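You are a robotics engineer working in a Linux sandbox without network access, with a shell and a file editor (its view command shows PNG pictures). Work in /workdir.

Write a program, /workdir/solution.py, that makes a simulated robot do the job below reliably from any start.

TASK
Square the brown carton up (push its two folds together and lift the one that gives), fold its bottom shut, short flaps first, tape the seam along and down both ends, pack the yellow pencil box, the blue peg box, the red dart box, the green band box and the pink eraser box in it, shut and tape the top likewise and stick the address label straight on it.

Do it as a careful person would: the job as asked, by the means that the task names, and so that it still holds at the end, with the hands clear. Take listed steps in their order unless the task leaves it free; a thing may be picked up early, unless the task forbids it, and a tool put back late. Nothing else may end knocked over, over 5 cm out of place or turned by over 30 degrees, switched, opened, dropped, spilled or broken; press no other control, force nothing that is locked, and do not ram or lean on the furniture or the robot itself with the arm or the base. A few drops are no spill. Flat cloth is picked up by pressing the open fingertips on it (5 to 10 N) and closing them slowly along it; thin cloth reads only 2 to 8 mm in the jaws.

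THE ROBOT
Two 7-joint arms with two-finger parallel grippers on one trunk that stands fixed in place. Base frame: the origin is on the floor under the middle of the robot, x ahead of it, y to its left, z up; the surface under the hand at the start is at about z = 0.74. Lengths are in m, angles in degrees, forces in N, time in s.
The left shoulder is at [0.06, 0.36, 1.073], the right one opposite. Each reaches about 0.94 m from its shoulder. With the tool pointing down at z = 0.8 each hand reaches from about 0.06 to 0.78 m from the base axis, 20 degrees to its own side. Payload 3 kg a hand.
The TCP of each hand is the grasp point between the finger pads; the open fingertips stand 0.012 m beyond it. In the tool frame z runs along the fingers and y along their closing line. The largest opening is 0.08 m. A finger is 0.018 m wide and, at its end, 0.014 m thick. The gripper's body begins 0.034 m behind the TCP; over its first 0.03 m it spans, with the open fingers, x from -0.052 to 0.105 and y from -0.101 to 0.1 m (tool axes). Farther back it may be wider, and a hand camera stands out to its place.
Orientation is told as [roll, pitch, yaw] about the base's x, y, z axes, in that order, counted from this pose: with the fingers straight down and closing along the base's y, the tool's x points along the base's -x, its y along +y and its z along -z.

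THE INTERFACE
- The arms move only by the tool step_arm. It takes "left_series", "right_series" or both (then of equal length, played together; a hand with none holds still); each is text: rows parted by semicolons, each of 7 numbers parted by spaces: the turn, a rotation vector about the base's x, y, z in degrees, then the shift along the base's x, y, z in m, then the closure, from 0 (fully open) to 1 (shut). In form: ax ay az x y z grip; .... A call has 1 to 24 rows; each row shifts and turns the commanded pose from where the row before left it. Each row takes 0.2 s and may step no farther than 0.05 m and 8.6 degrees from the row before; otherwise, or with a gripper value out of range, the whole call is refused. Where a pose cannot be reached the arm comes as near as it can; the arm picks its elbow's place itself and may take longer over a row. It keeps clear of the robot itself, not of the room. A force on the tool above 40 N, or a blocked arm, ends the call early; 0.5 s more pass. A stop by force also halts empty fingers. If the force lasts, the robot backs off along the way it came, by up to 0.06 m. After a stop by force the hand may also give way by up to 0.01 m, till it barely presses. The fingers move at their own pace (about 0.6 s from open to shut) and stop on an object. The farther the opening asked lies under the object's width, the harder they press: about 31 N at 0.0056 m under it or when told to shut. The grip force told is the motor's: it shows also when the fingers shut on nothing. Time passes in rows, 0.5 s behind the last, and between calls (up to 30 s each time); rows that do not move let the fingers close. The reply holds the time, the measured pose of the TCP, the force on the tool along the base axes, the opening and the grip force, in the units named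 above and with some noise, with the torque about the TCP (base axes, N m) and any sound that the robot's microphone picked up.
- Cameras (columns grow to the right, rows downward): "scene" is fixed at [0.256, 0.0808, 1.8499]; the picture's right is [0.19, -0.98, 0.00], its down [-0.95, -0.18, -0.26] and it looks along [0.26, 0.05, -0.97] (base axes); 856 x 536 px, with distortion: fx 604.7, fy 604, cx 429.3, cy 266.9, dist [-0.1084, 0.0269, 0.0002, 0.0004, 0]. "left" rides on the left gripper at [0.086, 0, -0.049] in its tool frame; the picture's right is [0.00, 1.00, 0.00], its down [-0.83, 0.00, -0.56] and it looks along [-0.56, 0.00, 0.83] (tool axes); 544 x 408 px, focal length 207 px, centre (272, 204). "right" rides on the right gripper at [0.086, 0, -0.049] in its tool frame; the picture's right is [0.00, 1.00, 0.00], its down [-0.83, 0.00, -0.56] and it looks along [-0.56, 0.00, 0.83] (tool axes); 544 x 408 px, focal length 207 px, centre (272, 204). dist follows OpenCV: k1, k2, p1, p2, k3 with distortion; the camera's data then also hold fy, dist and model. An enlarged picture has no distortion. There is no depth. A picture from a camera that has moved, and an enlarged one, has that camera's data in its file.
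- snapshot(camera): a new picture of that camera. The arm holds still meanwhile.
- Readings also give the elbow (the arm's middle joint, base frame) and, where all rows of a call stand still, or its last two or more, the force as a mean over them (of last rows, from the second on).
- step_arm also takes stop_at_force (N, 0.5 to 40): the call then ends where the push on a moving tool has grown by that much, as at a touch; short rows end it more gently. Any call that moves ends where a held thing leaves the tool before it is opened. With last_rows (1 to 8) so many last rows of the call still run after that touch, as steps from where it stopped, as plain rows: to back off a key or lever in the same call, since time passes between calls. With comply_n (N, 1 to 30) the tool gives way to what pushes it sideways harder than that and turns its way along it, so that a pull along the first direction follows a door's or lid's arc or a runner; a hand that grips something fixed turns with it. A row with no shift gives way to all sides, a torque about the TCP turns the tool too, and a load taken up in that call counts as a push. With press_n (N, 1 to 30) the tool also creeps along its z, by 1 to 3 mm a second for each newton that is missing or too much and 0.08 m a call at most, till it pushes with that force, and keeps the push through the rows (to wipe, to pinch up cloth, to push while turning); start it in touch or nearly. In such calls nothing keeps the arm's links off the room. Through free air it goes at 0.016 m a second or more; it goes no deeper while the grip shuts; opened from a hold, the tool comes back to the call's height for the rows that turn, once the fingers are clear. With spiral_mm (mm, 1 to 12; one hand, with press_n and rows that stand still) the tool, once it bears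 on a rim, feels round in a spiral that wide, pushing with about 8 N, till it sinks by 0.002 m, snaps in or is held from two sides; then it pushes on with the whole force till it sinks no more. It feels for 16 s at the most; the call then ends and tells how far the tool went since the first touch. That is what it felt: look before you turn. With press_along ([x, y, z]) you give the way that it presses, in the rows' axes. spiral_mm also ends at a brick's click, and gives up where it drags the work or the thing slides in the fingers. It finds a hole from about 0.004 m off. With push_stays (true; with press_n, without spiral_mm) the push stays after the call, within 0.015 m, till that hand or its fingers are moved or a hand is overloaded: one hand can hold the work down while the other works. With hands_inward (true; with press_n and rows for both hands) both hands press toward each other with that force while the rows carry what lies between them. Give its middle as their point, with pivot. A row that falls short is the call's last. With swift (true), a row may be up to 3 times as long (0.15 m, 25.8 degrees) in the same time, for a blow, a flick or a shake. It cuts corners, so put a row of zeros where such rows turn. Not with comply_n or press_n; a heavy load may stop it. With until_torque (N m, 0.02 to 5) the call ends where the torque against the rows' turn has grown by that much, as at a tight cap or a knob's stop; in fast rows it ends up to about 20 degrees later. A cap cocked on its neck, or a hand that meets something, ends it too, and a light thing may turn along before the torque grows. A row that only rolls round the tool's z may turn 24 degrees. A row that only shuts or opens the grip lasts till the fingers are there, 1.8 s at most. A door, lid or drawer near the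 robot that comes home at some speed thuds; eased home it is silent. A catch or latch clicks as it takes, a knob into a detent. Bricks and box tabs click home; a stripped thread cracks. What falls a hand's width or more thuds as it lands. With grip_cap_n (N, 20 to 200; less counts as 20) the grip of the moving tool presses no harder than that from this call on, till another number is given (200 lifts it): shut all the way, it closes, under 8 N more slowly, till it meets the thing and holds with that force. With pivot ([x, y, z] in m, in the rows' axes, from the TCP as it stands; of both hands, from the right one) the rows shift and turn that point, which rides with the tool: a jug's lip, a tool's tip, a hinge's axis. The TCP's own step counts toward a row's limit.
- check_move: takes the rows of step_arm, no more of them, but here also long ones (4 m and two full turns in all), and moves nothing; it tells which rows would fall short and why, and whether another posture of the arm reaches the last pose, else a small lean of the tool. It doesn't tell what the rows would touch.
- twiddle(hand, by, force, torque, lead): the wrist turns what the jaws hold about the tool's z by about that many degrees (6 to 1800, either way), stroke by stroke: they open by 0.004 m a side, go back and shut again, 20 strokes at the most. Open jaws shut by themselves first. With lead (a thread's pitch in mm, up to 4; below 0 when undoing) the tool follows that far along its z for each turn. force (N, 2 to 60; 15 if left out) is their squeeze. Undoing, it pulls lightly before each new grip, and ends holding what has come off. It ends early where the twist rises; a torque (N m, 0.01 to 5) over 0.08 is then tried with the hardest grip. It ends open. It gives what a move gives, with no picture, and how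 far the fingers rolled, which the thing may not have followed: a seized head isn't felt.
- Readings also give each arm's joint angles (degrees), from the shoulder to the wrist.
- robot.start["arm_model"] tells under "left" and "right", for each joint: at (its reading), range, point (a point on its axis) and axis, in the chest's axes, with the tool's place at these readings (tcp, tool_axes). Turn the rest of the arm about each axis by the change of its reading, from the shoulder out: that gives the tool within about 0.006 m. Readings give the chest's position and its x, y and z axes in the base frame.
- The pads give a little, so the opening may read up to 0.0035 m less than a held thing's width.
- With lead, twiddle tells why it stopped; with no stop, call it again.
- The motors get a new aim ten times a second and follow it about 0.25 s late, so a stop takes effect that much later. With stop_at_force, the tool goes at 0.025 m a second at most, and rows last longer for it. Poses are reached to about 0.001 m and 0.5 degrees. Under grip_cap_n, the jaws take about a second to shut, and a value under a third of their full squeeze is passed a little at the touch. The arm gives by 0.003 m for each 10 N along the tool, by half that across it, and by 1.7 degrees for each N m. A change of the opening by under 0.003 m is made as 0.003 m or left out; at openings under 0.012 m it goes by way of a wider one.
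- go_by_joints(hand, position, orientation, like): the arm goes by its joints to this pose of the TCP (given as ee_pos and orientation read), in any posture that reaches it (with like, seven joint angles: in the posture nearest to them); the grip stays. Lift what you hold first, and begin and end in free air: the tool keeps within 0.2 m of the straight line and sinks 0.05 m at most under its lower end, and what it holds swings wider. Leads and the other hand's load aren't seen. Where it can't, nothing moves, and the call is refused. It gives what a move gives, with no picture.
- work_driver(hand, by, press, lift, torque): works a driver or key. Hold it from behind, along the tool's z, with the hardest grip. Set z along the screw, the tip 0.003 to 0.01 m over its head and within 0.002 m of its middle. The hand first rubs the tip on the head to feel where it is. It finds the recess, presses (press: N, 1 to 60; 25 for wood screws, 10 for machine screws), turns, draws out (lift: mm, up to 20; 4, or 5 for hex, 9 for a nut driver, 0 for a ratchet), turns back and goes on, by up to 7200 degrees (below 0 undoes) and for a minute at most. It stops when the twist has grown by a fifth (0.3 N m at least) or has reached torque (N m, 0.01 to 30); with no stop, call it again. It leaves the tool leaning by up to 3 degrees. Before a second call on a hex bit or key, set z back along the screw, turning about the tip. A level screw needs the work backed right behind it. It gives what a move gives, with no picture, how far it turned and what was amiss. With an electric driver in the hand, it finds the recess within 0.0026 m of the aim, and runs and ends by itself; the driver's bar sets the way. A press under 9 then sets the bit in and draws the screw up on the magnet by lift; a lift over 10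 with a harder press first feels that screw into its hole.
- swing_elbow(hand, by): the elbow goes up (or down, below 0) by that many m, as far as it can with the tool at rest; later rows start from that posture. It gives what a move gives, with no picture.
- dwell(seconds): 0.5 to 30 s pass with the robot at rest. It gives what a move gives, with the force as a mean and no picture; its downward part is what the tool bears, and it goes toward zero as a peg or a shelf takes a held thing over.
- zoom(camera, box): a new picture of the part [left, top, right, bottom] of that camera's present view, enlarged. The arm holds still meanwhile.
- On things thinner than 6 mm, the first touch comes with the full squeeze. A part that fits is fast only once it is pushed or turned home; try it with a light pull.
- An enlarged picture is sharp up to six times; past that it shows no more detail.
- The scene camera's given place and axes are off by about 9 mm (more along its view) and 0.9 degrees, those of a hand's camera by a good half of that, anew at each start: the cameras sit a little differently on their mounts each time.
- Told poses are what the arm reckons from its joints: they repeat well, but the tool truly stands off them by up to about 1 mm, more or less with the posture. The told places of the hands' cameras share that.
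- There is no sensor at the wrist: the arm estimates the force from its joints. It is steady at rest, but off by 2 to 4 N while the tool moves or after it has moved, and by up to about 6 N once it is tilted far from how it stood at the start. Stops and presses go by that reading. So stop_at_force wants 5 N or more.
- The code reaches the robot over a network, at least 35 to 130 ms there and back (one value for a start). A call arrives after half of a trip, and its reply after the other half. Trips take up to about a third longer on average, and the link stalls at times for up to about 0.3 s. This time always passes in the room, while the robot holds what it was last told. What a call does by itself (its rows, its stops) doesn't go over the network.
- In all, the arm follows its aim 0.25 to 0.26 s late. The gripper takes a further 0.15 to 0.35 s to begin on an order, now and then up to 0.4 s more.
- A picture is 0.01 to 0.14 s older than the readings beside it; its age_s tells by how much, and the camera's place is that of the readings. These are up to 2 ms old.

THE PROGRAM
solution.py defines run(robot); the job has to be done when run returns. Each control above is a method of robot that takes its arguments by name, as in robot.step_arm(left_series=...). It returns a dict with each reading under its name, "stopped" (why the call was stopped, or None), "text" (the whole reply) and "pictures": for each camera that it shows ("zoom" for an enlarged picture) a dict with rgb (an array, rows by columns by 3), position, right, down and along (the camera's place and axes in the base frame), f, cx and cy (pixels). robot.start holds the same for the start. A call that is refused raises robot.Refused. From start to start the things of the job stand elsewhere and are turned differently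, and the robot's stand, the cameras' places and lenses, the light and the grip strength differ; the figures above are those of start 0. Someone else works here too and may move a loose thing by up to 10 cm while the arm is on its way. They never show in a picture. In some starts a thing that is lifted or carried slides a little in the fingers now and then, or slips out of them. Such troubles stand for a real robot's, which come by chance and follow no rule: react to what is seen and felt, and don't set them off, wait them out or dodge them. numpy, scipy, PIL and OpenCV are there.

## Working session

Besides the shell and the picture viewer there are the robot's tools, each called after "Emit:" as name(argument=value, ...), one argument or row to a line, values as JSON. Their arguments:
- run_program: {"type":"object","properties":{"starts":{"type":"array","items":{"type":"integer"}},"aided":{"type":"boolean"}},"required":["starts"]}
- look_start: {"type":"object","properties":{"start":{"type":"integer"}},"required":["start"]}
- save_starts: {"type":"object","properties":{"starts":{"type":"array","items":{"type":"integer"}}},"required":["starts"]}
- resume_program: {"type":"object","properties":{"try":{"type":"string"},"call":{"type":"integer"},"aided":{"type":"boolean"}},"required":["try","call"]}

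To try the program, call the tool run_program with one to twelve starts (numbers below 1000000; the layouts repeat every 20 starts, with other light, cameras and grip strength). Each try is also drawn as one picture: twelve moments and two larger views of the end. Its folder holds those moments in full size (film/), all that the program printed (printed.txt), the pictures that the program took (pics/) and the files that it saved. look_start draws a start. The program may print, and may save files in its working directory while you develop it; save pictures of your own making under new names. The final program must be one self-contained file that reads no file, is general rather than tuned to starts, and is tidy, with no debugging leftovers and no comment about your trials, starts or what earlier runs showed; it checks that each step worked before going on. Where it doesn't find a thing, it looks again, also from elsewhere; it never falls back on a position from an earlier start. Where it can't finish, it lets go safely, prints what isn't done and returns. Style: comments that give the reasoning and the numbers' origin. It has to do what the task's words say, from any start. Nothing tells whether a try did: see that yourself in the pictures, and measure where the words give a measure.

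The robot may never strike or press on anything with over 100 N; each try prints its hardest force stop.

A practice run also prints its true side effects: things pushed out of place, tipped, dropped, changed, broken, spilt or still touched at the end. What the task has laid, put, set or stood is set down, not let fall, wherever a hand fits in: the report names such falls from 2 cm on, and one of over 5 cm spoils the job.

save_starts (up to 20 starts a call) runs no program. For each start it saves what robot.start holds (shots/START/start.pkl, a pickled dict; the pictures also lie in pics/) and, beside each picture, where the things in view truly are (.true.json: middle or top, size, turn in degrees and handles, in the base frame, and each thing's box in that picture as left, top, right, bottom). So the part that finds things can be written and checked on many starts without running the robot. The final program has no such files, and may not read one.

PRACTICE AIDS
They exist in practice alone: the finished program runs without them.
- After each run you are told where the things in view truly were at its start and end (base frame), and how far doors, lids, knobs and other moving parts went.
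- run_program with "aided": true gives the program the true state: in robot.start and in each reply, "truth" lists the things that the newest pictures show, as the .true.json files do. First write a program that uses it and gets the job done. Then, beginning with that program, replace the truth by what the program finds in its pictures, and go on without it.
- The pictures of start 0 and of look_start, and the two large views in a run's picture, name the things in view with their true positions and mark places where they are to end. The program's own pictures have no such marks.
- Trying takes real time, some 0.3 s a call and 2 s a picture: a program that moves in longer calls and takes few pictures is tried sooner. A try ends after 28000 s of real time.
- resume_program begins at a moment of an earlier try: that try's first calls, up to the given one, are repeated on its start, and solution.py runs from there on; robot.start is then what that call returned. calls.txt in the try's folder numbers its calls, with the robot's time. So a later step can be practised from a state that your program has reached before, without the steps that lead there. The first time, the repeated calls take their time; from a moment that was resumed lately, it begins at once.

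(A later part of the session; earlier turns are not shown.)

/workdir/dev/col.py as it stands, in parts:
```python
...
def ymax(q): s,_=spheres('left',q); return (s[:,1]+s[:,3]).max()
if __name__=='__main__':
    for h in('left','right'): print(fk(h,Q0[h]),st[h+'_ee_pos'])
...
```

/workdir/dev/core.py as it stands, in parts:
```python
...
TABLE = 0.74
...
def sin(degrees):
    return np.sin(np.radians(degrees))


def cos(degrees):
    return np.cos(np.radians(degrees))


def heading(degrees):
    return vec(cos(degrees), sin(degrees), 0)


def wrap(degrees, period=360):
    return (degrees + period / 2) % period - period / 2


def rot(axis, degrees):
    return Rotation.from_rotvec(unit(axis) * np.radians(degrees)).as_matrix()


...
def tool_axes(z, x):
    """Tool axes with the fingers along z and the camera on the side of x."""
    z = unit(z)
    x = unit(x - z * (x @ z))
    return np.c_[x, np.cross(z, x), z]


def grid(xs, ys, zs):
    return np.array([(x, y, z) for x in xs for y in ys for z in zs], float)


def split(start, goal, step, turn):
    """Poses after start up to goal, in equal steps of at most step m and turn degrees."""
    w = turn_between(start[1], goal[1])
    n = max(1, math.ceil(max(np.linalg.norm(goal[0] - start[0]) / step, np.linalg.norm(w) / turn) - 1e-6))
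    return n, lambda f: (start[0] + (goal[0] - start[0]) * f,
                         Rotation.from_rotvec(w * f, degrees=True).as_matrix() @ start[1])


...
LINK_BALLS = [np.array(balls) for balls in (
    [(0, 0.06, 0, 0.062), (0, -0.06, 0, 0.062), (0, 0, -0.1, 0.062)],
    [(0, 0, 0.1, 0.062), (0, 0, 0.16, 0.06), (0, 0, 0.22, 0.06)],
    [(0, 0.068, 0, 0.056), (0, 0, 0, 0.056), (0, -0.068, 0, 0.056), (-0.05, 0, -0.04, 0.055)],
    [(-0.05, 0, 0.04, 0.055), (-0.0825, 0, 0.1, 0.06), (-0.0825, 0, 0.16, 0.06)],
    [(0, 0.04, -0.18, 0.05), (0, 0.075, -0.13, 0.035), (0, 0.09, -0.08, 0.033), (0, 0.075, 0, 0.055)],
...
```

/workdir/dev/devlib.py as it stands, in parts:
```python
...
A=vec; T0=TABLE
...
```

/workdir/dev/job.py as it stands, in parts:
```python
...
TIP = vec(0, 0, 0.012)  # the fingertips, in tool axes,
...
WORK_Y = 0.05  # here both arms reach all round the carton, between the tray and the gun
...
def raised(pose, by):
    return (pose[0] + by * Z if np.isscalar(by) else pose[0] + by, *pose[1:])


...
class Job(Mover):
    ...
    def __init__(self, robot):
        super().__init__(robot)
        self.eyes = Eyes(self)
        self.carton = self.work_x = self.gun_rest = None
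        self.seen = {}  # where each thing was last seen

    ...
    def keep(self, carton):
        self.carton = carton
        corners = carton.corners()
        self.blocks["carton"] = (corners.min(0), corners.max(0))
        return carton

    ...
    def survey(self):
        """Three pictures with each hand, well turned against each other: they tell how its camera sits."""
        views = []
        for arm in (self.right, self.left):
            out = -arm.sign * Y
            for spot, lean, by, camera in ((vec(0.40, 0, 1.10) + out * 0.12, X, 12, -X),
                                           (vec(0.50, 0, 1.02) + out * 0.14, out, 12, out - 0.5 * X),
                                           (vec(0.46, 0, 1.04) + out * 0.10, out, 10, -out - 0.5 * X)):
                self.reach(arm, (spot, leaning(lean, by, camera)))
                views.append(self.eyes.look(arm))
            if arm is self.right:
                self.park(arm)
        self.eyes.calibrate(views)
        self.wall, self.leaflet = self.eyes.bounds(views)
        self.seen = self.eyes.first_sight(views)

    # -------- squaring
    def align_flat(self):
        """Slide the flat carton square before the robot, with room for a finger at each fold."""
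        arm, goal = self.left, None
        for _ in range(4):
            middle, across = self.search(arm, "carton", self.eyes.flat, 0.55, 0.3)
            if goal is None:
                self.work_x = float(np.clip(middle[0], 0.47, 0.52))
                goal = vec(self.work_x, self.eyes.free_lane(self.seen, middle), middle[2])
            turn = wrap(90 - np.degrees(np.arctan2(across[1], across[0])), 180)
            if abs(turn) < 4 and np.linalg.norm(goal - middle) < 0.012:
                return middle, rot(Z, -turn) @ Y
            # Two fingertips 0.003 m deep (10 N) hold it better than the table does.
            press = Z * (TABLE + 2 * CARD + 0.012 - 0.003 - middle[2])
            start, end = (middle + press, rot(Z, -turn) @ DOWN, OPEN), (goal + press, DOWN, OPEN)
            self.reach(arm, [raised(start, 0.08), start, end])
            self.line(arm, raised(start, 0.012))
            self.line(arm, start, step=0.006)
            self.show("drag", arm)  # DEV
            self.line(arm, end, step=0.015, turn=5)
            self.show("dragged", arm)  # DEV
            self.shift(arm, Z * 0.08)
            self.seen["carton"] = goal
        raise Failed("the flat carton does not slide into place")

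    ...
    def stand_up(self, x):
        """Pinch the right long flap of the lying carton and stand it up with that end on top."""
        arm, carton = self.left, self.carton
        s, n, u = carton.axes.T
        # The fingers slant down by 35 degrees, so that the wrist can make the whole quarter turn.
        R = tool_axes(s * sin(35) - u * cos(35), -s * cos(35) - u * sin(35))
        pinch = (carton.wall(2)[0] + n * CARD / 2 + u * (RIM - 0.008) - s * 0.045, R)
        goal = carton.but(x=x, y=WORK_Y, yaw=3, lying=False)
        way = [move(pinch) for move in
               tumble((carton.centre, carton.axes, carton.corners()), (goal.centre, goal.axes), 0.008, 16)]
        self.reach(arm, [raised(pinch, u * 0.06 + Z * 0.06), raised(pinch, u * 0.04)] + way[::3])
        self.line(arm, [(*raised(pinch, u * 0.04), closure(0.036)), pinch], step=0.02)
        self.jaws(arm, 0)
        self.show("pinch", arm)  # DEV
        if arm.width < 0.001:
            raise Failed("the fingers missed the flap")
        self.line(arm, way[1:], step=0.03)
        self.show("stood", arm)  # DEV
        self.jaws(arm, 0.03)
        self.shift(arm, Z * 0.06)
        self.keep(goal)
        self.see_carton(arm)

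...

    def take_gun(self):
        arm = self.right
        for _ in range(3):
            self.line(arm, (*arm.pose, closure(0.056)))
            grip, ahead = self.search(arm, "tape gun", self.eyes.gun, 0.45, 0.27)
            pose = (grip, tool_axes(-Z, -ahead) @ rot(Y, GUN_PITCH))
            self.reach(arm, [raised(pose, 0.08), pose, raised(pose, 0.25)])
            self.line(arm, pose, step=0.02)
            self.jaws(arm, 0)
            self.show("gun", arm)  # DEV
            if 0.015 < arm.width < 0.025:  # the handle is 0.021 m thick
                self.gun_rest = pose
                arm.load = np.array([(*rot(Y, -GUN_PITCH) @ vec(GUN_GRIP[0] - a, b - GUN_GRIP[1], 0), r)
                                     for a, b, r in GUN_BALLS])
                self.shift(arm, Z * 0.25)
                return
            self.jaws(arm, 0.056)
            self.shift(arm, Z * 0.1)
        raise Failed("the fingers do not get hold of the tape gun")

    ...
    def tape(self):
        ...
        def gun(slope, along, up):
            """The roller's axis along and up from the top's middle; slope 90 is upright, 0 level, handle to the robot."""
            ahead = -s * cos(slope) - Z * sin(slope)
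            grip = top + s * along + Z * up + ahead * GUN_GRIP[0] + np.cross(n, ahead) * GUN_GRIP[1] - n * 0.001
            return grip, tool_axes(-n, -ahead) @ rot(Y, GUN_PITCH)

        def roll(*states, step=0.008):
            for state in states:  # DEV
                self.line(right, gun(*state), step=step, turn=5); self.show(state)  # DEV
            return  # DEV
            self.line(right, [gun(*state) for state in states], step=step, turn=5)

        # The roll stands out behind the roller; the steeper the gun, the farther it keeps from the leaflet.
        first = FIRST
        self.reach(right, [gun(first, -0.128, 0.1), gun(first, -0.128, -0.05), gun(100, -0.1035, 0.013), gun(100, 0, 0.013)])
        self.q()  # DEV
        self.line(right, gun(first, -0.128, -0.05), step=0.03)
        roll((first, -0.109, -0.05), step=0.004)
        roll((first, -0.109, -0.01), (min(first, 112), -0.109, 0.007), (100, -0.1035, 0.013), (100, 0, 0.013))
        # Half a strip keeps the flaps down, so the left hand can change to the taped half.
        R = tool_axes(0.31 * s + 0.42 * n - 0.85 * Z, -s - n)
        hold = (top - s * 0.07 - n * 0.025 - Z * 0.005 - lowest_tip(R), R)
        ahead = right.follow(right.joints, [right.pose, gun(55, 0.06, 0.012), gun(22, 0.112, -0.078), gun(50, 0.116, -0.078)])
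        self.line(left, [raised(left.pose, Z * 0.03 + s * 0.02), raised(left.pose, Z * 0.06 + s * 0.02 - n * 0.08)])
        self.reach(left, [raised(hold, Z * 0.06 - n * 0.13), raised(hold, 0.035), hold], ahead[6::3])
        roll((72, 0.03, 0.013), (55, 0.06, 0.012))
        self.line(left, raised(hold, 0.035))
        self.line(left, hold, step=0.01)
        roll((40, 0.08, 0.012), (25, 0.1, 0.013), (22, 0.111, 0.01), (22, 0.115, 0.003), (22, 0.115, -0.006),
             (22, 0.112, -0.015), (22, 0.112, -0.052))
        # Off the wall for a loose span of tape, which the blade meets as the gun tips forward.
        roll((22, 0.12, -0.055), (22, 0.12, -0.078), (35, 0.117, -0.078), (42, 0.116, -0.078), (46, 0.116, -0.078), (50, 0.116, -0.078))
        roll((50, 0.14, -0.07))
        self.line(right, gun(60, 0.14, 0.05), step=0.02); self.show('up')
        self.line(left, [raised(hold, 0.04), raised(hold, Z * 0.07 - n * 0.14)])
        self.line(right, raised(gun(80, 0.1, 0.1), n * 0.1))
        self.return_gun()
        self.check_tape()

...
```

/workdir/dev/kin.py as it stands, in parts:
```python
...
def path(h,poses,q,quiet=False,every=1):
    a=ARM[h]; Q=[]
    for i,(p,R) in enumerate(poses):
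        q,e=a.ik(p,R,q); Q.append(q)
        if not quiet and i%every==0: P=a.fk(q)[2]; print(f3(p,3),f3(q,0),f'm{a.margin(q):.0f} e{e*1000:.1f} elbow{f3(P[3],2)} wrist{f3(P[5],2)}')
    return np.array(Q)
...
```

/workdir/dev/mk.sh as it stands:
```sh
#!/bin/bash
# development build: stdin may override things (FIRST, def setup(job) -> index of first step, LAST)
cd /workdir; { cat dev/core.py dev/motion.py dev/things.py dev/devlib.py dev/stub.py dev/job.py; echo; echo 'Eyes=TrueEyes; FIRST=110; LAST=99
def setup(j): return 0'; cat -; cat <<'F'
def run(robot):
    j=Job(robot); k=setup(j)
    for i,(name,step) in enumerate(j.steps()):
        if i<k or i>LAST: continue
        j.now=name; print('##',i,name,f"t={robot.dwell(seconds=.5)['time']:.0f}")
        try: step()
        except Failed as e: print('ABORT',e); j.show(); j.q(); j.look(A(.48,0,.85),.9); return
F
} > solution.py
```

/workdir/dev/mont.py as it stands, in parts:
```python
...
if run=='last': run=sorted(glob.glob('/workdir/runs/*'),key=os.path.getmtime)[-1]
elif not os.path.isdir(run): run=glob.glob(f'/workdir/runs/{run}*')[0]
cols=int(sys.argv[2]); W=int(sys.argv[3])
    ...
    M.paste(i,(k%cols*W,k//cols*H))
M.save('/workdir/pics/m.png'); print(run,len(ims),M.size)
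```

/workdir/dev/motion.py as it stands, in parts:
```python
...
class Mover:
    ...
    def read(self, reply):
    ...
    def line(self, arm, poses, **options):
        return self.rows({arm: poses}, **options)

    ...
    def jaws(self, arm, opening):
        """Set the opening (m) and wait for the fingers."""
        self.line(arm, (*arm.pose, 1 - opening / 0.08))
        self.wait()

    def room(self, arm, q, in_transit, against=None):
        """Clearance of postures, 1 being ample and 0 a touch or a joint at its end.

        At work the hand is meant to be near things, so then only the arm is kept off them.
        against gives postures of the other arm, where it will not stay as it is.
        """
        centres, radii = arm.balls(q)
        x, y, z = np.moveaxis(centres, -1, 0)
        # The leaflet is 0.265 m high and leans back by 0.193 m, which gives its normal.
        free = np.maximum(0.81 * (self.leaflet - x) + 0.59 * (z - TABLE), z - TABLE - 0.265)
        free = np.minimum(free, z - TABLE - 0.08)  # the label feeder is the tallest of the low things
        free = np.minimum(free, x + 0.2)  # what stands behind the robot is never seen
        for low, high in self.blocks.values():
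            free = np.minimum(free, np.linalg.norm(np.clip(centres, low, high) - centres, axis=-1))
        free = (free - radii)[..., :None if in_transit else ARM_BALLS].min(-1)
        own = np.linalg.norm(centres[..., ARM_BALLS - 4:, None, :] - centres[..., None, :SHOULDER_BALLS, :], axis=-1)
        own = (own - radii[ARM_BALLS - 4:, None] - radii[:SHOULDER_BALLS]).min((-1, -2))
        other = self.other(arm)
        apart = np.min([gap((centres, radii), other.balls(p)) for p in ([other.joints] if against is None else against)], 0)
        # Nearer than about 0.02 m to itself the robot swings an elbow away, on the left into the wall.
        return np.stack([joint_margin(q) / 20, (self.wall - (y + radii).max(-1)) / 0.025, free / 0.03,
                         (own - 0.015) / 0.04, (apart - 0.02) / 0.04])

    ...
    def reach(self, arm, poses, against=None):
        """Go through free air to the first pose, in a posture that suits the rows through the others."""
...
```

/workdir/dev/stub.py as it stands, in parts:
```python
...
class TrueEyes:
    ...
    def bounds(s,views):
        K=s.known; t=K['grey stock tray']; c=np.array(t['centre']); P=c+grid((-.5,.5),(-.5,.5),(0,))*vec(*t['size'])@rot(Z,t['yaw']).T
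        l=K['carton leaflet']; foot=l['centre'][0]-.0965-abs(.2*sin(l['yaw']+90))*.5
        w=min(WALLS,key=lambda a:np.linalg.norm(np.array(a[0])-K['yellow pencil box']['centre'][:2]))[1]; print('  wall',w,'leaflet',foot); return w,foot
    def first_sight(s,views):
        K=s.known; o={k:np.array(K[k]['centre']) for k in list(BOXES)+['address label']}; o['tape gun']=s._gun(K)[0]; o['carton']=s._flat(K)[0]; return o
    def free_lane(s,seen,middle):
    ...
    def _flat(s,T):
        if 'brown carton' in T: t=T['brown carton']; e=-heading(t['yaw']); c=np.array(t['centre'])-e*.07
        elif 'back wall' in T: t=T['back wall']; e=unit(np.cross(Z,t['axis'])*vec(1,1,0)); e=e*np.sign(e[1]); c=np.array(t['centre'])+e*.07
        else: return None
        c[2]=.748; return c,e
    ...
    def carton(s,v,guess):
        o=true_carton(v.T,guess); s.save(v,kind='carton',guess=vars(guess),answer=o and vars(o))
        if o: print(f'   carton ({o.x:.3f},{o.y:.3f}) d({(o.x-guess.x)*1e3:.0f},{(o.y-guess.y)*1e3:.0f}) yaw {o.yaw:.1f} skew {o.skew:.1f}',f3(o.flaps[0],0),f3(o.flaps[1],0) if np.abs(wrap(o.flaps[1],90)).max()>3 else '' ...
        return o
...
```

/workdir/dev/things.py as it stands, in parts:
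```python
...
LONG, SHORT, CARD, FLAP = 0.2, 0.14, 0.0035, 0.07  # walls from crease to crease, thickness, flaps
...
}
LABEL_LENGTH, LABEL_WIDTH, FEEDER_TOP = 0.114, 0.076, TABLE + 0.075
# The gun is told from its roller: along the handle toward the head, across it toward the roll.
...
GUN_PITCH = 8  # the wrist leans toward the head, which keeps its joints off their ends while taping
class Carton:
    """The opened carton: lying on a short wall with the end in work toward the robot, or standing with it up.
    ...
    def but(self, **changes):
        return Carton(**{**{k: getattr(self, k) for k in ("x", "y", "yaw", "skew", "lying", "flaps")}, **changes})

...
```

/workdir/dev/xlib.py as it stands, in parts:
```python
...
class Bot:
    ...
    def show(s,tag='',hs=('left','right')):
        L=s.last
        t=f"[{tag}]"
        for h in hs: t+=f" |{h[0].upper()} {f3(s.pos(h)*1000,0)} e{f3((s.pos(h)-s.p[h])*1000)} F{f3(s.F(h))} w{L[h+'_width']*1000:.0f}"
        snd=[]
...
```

```bash
cd /workdir; sed -n '/## 4/,/## 6/p' runs/063_start8/printed.txt | cut -c1-170 | sed 's/|L ([^)]*) e([^)]*)//' ; python3 - <<'E'
import pickle,glob
for f in sorted(glob.glob('/workdir/runs/063_start1[13]/**/view*.pkl',recursive=True)):
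    T=pickle.load(open(f,'rb'))['truth']
    if 'label feeder' in T: print(f,T['label feeder'],T.get('address label'));break
E
ls runs/063_start8 | head -5; grep -n go_by runs/063_start8/calls.txt | tail -3
```

```text
## 4 tape the bottom t=158
  !way right (27,8,6,117,23,57,-101) (32,8,1,117,24,57,-101)
   carton (0.476,0.060) d(-0,-1) yaw -0.2 skew 0.2 (90,90,90,90)  
  !way right (10,5,-8,151,2,32,1) (3,5,-1,151,1,32,2)
[gun] |R (462,-342,768) e(-0.5,0.0,-0.5) F(-1.2,0.4,3.3) w21.9
  !plan right tape (1.65,17.14,3.04,7.50,0.17) (0.4,1.0,0.0,1.0,1.0) (-28,53,72,93,70,41,75) -> (-44,57,85,123,86,33,38)
   q (36,-3,5,151,-20,24,58) (21,29,0,92,109,74,75)
[(110, -0.109, -0.05)]  F(0.7,-0.8,11.6) w0.0 |R (680,59,1013) e(1.2,-0.8,0.9) F(6.3,2.8,-7.0) w21.9
[(110, -0.109, -0.01)]  F(0.6,-0.3,12.6) w0.0 |R (679,59,1052) e(-0.0,-0.6,0.4) F(5.8,3.7,-5.3) w21.9
[(110, -0.109, 0.007)]  F(0.7,-0.6,11.8) w0.0 |R (679,60,1069) e(0.3,-0.4,0.4) F(4.6,2.2,-6.1) w21.9
[(100, -0.1035, 0.013)]  F(0.9,-0.8,10.8) w0.0 |R (644,60,1089) e(-0.2,-0.1,0.0) F(1.8,2.9,-5.2) w21.9 rip
[(100, 0, 0.013)]  F(1.0,-1.3,10.2) w0.0 |R (540,60,1090) e(-1.1,-0.3,1.4) F(0.5,1.8,-1.6) w21.9 rip rip
[(72, 0.03, 0.013)]  F(0.2,0.5,0.0) w0.0 |R (422,60,1101) e(-1.2,-0.8,1.5) F(3.8,3.1,-0.2) w21.9 rip
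[(55, 0.06, 0.012)]  F(0.5,0.7,-1.0) w0.0 |R (339,60,1085) e(-1.8,-1.1,1.4) F(2.5,3.7,0.0) w21.9 rip rip
[(40, 0.08, 0.012)]  F(-0.5,-0.2,7.6) w0.0 |R (279,60,1059) e(-1.5,-1.8,0.6) F(0.2,2.5,-1.5) w21.9 rip
[(25, 0.1, 0.013)]  F(-0.2,-0.8,6.3) w0.0 |R (226,60,1025) e(-1.6,-1.5,0.7) F(0.9,5.2,-5.9) w21.9
[(22, 0.111, 0.01)]  F(-0.3,-1.3,6.9) w0.0 |R (210,60,1015) e(-1.2,-2.1,1.3) F(1.2,3.0,-5.1) w21.9
[(22, 0.115, 0.003)]  F(-0.6,-0.8,7.3) w0.0 |R (206,60,1008) e(-1.4,-2.2,1.8) F(1.8,2.7,-4.9) w21.9
[(22, 0.115, -0.006)]  F(1.9,-0.9,6.3) w0.0 |R (204,60,999) e(-2.8,-1.9,1.1) F(-2.7,3.2,-5.2) w21.9 rip
[(22, 0.112, -0.015)]  F(3.7,-1.2,6.1) w0.0 |R (207,60,990) e(-3.3,-2.4,1.0) F(-5.2,3.4,-5.2) w21.9
[(22, 0.112, -0.052)]  F(4.3,-1.5,5.7) w0.0 |R (207,60,952) e(-3.0,-2.0,0.7) F(-3.7,3.2,-4.2) w21.9 rip
[(22, 0.12, -0.055)]  F(2.5,-0.6,6.5) w0.0 |R (201,60,950) e(-1.2,-2.4,1.0) F(-0.5,4.0,-6.1) w21.9
[(22, 0.12, -0.078)]  F(1.7,-0.5,6.9) w0.0 |R (201,60,927) e(-1.1,-1.9,1.2) F(1.4,4.5,-5.9) w21.9
[(35, 0.117, -0.078)]  F(1.7,0.0,6.9) w0.0 |R (231,60,959) e(-0.9,-2.1,1.6) F(3.0,2.1,-4.7) w21.9
[(42, 0.116, -0.078)]  F(1.2,-0.4,7.4) w0.0 |R (248,59,973) e(-1.6,-2.5,1.1) F(1.7,2.3,-4.9) w21.9
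[(46, 0.116, -0.078)]  F(1.2,-0.2,7.1) w0.0 |R (258,60,981) e(-2.0,-1.9,1.5) F(-1.8,2.9,-5.0) w21.9
[(50, 0.116, -0.078)]  F(3.9,-0.7,6.6) w0.0 |R (267,60,989) e(-3.7,-1.3,2.9) F(-5.2,5.0,-1.2) w21.9
[(50, 0.14, -0.07)]  F(2.9,0.7,6.7) w0.0 |R (246,60,995) e(-1.0,-2.3,1.2) F(2.0,2.1,-4.8) w21.9
[up]  F(2.6,0.4,6.5) w0.0 |R (276,60,1129) e(-0.4,-1.7,1.4) F(1.5,4.0,-5.1) w21.9 snap
   carton (0.479,0.059) d(3,-1) yaw 0.9 skew 0.1 (90,90,90,90)  
    {} [[0.478, 0.13, 0.856], -179.0, 90]
## 5 turn the carton over t=247
  !plan left turn_over (1.09,3.00,0.36,3.70,7.57) (0.0,0.0,0.2,0.0,0.2) (74,22,-77,152,98,102,-1) -> (60,40,-53,147,112,109,-9)
  !way left (65,15,-57,130,57,82,-55) (61,14,-52,130,56,81,-54)
  !plan right turn_over (1.06,22.54,0.36,4.64,4.46) (1.0,0.2,0.2,0.0,0.4) (-38,13,54,147,100,67,-3) -> (-27,39,46,138,99,54,-18)
[press]  F(1.2,17.2,0.3) w55.9 |R (449,-29,854) e(0.7,-7.0,-0.3) F(0.3,-12.7,0.9) w55.9
[turned]  F(2.7,15.2,-1.5) w55.8 |R (518,-47,878) e(2.0,-7.2,0.1) F(2.4,-10.0,-1.1) w55.9
  !way left (46,-2,-26,137,35,76,79) (51,-2,-31,136,35,76,79)
   carton (0.519,0.040) d(1,-0) yaw 0.1 skew 0.0 (0,0,0,1)  
[pinch]  F(2.7,-0.4,0.2) w3.2
[stood]  F(1.0,0.1,-0.9) w3.2
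   carton (0.472,0.050) d(0,0) yaw 3.1 skew 0.2 (0,0,-0,1)  
## 6 pack the yellow pencil box t=298
/workdir/runs/063_start11/view004.pkl {'name': 'label feeder', 'centre': [0.509, -0.479, 0.777], 'size': [0.12, 0.118, 0.075], 'yaw': -77.0, 'tilt': 0, 'foot_top_z': [0.74, 0.815]} {'name': 'address label', 'centre': [0.484, -0.485, 0.815], 'size': [0.076, 0.114, 0.0], 'yaw': -77.0, 'tilt': 0, 'foot_top_z': [0.814, 0.816]}
calls.txt
film
film.png
pics
printed.txt
310:310 493.0 s go_by_joints
312:312 494.5 s go_by_joints
317:317 504.4 s go_by_joints
```

```bash
cd /workdir; cat > dev/pv.py <<'E'
# montage of saved views: pv.py RUN COLS WIDTH sel...   (sel: numbers, a:b, or text in step/kind)
import sys,glob,pickle,cv2,numpy as np,os
def load(run):
    d=glob.glob(f'/workdir/runs/{run}*')[0]; return [dict(pickle.load(open(f,'rb')),n=int(f[-7:-4]),run=os.path.basename(d)) for f in sorted(glob.glob(d+'/view*.pkl'))]
def sheet(ims,cols,W,out='/workdir/pics/m.png'):
    ims=[cv2.resize(i,(W,int(i.shape[0]*W/i.shape[1])),interpolation=cv2.INTER_AREA if W<i.shape[1] else cv2.INTER_CUBIC) for i in ims]; H=max(i.shape[0] for i in ims)
    M=np.zeros((H*-(-len(ims)//cols),W*cols,3),np.uint8)
    for k,i in enumerate(ims): M[k//cols*H:k//cols*H+i.shape[0],k%cols*W:k%cols*W+W]=i
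    cv2.imwrite(out,M[...,::-1])
def tag(im,t): im=np.ascontiguousarray(im).copy(); cv2.putText(im,t,(4,18),0,.6,(0,0,0),3); cv2.putText(im,t,(4,18),0,.6,(255,255,0),1); return im
if __name__=='__main__':
    V=load(sys.argv[1]); o=[]
    for s in sys.argv[4:] or [':']:
        if ':' in s: a,b=s.split(':'); o+=V[int(a) if a else None:int(b) if b else None]
        elif s.isdigit(): o+=[v for v in V if v['n']==int(s)]
        else: o+=[v for v in V if s in v['step'] or s in v.get('kind','')]
    sheet([tag(v['pic']['rgb'],f"{v['n']} {v['arm'][0]} {v.get('kind','')}") for v in o],int(sys.argv[2]),int(sys.argv[3]))
E
python3 dev/pv.py 063_start8 6 320 0:24
```

```text
(no output)
```

View /workdir/pics/m.png

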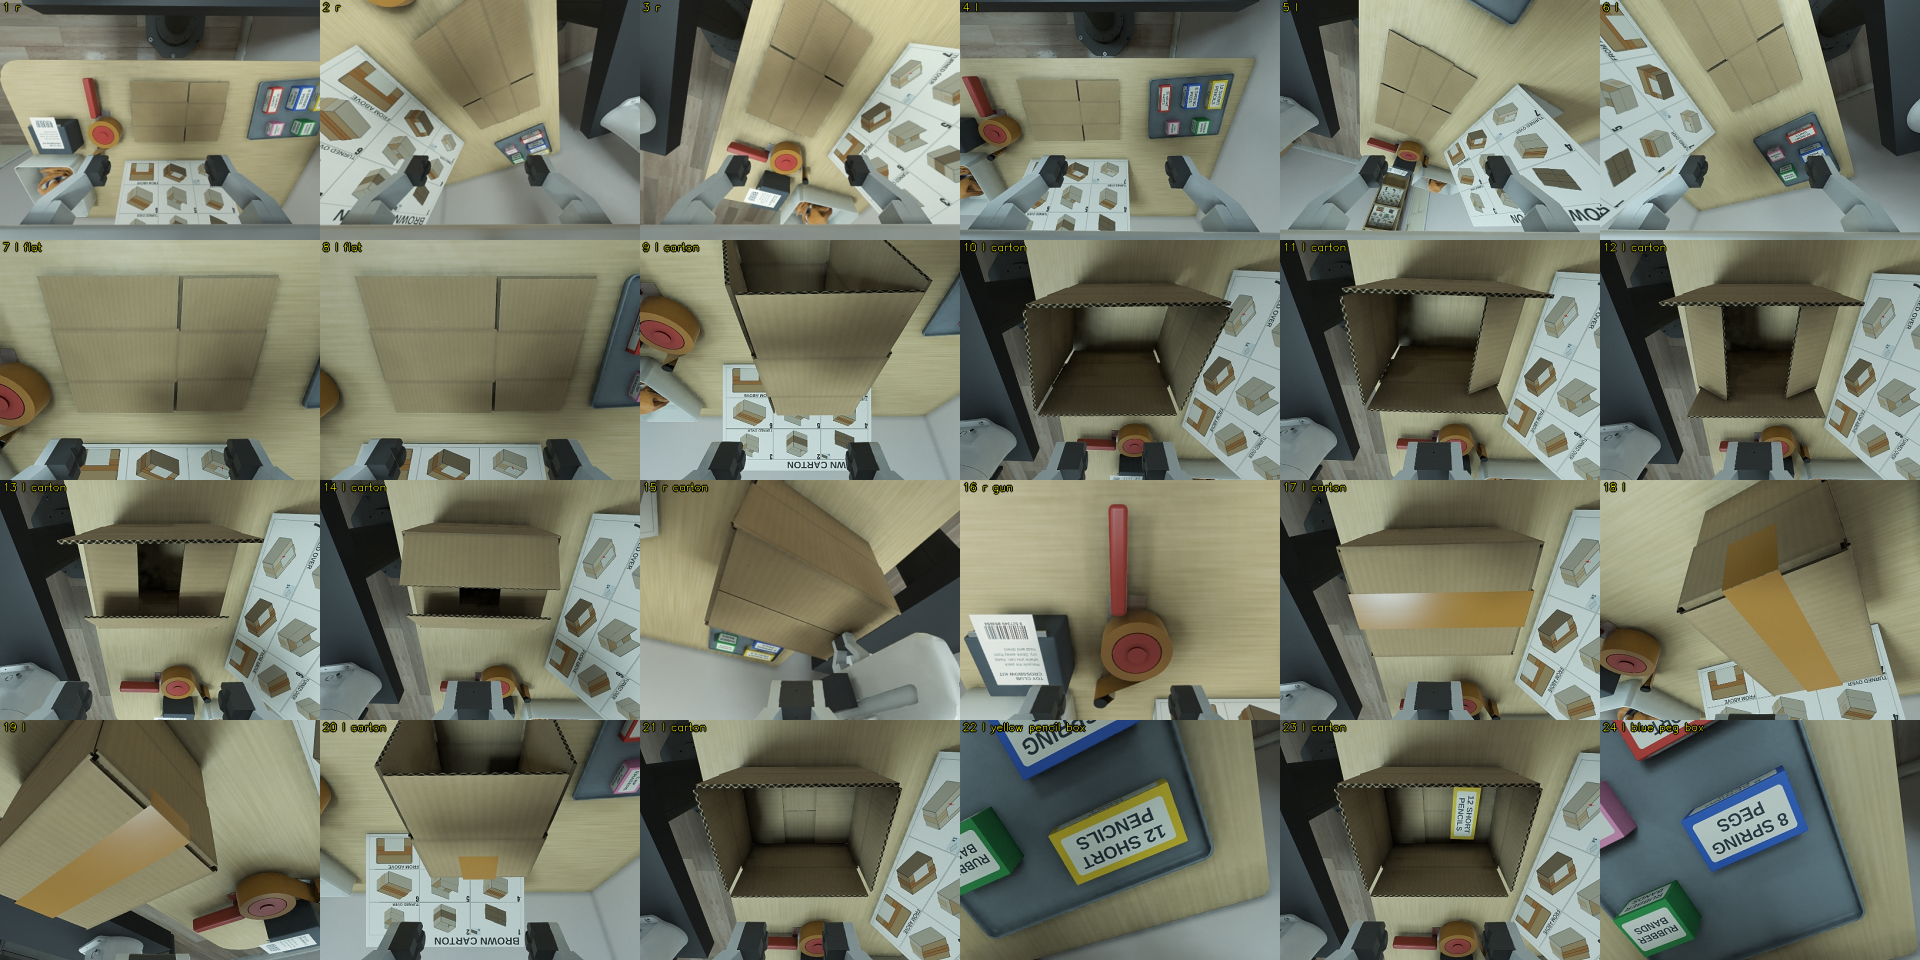

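```bash
cd /workdir
awk '$2>484 && $2<492' runs/063_start8/calls.txt
python3 - <<'E'
s=open('dev/motion.py').read()
s=s.replace('''        # The leaflet is 0.265 m high and leans back by 0.193 m, which gives its normal.
        free = np.maximum(0.81 * (self.leaflet - x) + 0.59 * (z - TABLE), z - TABLE - 0.265)''','''        free = self.off_leaflet(centres)''')
s=s.replace('''    def room(self''','''    def off_leaflet(self, points):
        """Distance from the leaflet, a sheet of 0.297 m that leans back by 27 degrees."""
        x, z = points[..., 0], points[..., 2] - TABLE
        return np.maximum(cos(27) * (self.leaflet - x) + sin(27) * z, z - 0.297 * cos(27))

    def room(self''')
open('dev/motion.py','w').write(s)
s=open('dev/job.py').read()
s=s.replace("        first = FIRST\n",'''        def off_leaflet(pose):
            balls = np.r_[LINK_BALLS[-1], right.load]
            return (self.off_leaflet(pose[0] + balls[:, :3] @ pose[1].T) - balls[:, 3]).min()

        first = next((a for a in range(FIRST, 90, -5) if off_leaflet(gun(a, -0.126, -0.05)) > 0.015), 90)
        print("   first", first, off_leaflet(gun(first, -0.126, -0.05)))  # DEV
''').replace("-0.128","-0.126")
s=s.replace("(min(first, 112), -0.109, 0.007)","(first, -0.109, 0.007)")
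a=s.index("             (22, 0.112, -0.015), (22, 0.112, -0.052))"); b=s.index("        roll((50, 0.14, -0.07))")
s=s[:a]+'''             (22, 0.112, -0.015), (22, 0.112, -0.045))
        # Off the wall for a loose span of tape, which the blade meets as the gun tips forward.
        roll((22, 0.121, -0.047), (22, 0.121, -0.073), (40, 0.118, -0.073), (46, 0.115, -0.073), (49, 0.114, -0.073), (51, 0.113, -0.072))
'''+s[b:]
s=s.replace("goal = carton.but(x=x, y=WORK_Y, yaw=3, lying=False)","goal = carton.but(x=x, y=WORK_Y, yaw=carton.skew / 2 - 3, lying=False)")
s=s.replace("press = Z * (TABLE + 2 * CARD + 0.012 - 0.003 - middle[2])","press = Z * (TABLE + 0.012 + TIP[2] - 0.003 - middle[2])")
a=s.index("            pose = (grip, tool_axes(-Z, -ahead)"); b=s.index("            self.jaws(arm, 0)\n            self.show(\"gun\"")
s=s[:a]+'''            pose, aside = (grip, tool_axes(-Z, -ahead) @ rot(Y, GUN_PITCH)), np.cross(Z, ahead)
            self.reach(arm, [raised(pose, 0.08), pose, raised(pose, 0.25)])
            shift = next((d for d in np.arange(0, 0.04, 0.005) if self.off_feeder(raised(pose, aside * d)) > 0.006), 0.04)
            if shift:
                # The hand's body would land on the label feeder: draw the gun aside by the top of its handle.
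                print("   gun shift", shift)  # DEV
                self.line(arm, raised(pose, 0.02), step=0.02)
                self.jaws(arm, 0)
                self.shift(arm, aside * shift, step=0.01)
                self.jaws(arm, 0.056)
                self.shift(arm, Z * 0.06)
                self.seen["tape gun"] = grip + aside * shift
                continue
            self.line(arm, pose, step=0.02)
'''+s[b:]
s=s.replace("    def take_gun(self):\n        arm = self.right\n        for _ in range(3):",'''    def off_feeder(self, pose):
        """How far the hand's body keeps from the label feeder, seen from above."""
        middle, ahead = self.feeder
        body = pose[0] + grid((-0.022, 0.022), np.linspace(-0.102, 0.102, 21), (-0.034,)) @ pose[1].T - middle
        outside = np.abs(body @ np.c_[ahead, np.cross(Z, ahead)]) - FEEDER_WIDTH / 2
        return outside.max(1).min()

    def take_gun(self):
        arm = self.right
        for _ in range(4):''')
s=s.replace("        self.seen = self.eyes.first_sight(views)\n","        self.seen, self.feeder = self.eyes.first_sight(views)\n").replace("self.carton = self.work_x = self.gun_rest = None","self.carton = self.work_x = self.gun_rest = self.feeder = None")
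open('dev/job.py','w').write(s)
s=open('dev/things.py').read()
s=s.replace("LABEL_LENGTH, LABEL_WIDTH, FEEDER_TOP = 0.114, 0.076, TABLE + 0.075","LABEL_LENGTH, LABEL_WIDTH = 0.114, 0.076\nFEEDER_WIDTH, FEEDER_TOP, FEEDER_SETBACK = 0.12, TABLE + 0.075, 0.026  # its middle lies behind the label's")
open('dev/things.py','w').write(s)
s=open('dev/stub.py').read()
s=s.replace("o['carton']=s._flat(K)[0]; return o","o['carton']=s._flat(K)[0]; a=heading(wrap(K['address label']['yaw']+90,180)); return o,(o['address label']+a*FEEDER_SETBACK,a)")
s=s.replace("        l=K['carton leaflet']; foot","        l=K.get('carton leaflet',dict(centre=[s._flat(K)[0][0]+.3],yaw=-90)); foot")
open('dev/stub.py','w').write(s)
E
cat >> dev/devlib.py <<'E'
def know8(j,c):
    j.wall,j.leaflet,j.work_x=.547,.6915,.478; j.feeder=(A(.548,-.485,.815),X)
    j.seen={'tape gun':A(.462,-.342,.768),'address label':A(.522,-.485,.815)}; j.keep(c)
E
dev/mk.sh <<'E'
FIRST=95
def setup(j):
    know8(j,Carton(.466,.05,3.5,0,False,np.full((2,4),90))); j.left.pose=(j.left.pose[0]-Z*.0037,j.left.pose[1]); return 12
E
```

```text
305 485.7 s step_arm
306 486.8 s dwell
307 488.2 s go_by_joints
308 488.3 s zoom
309 489.6 s step_arm
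```

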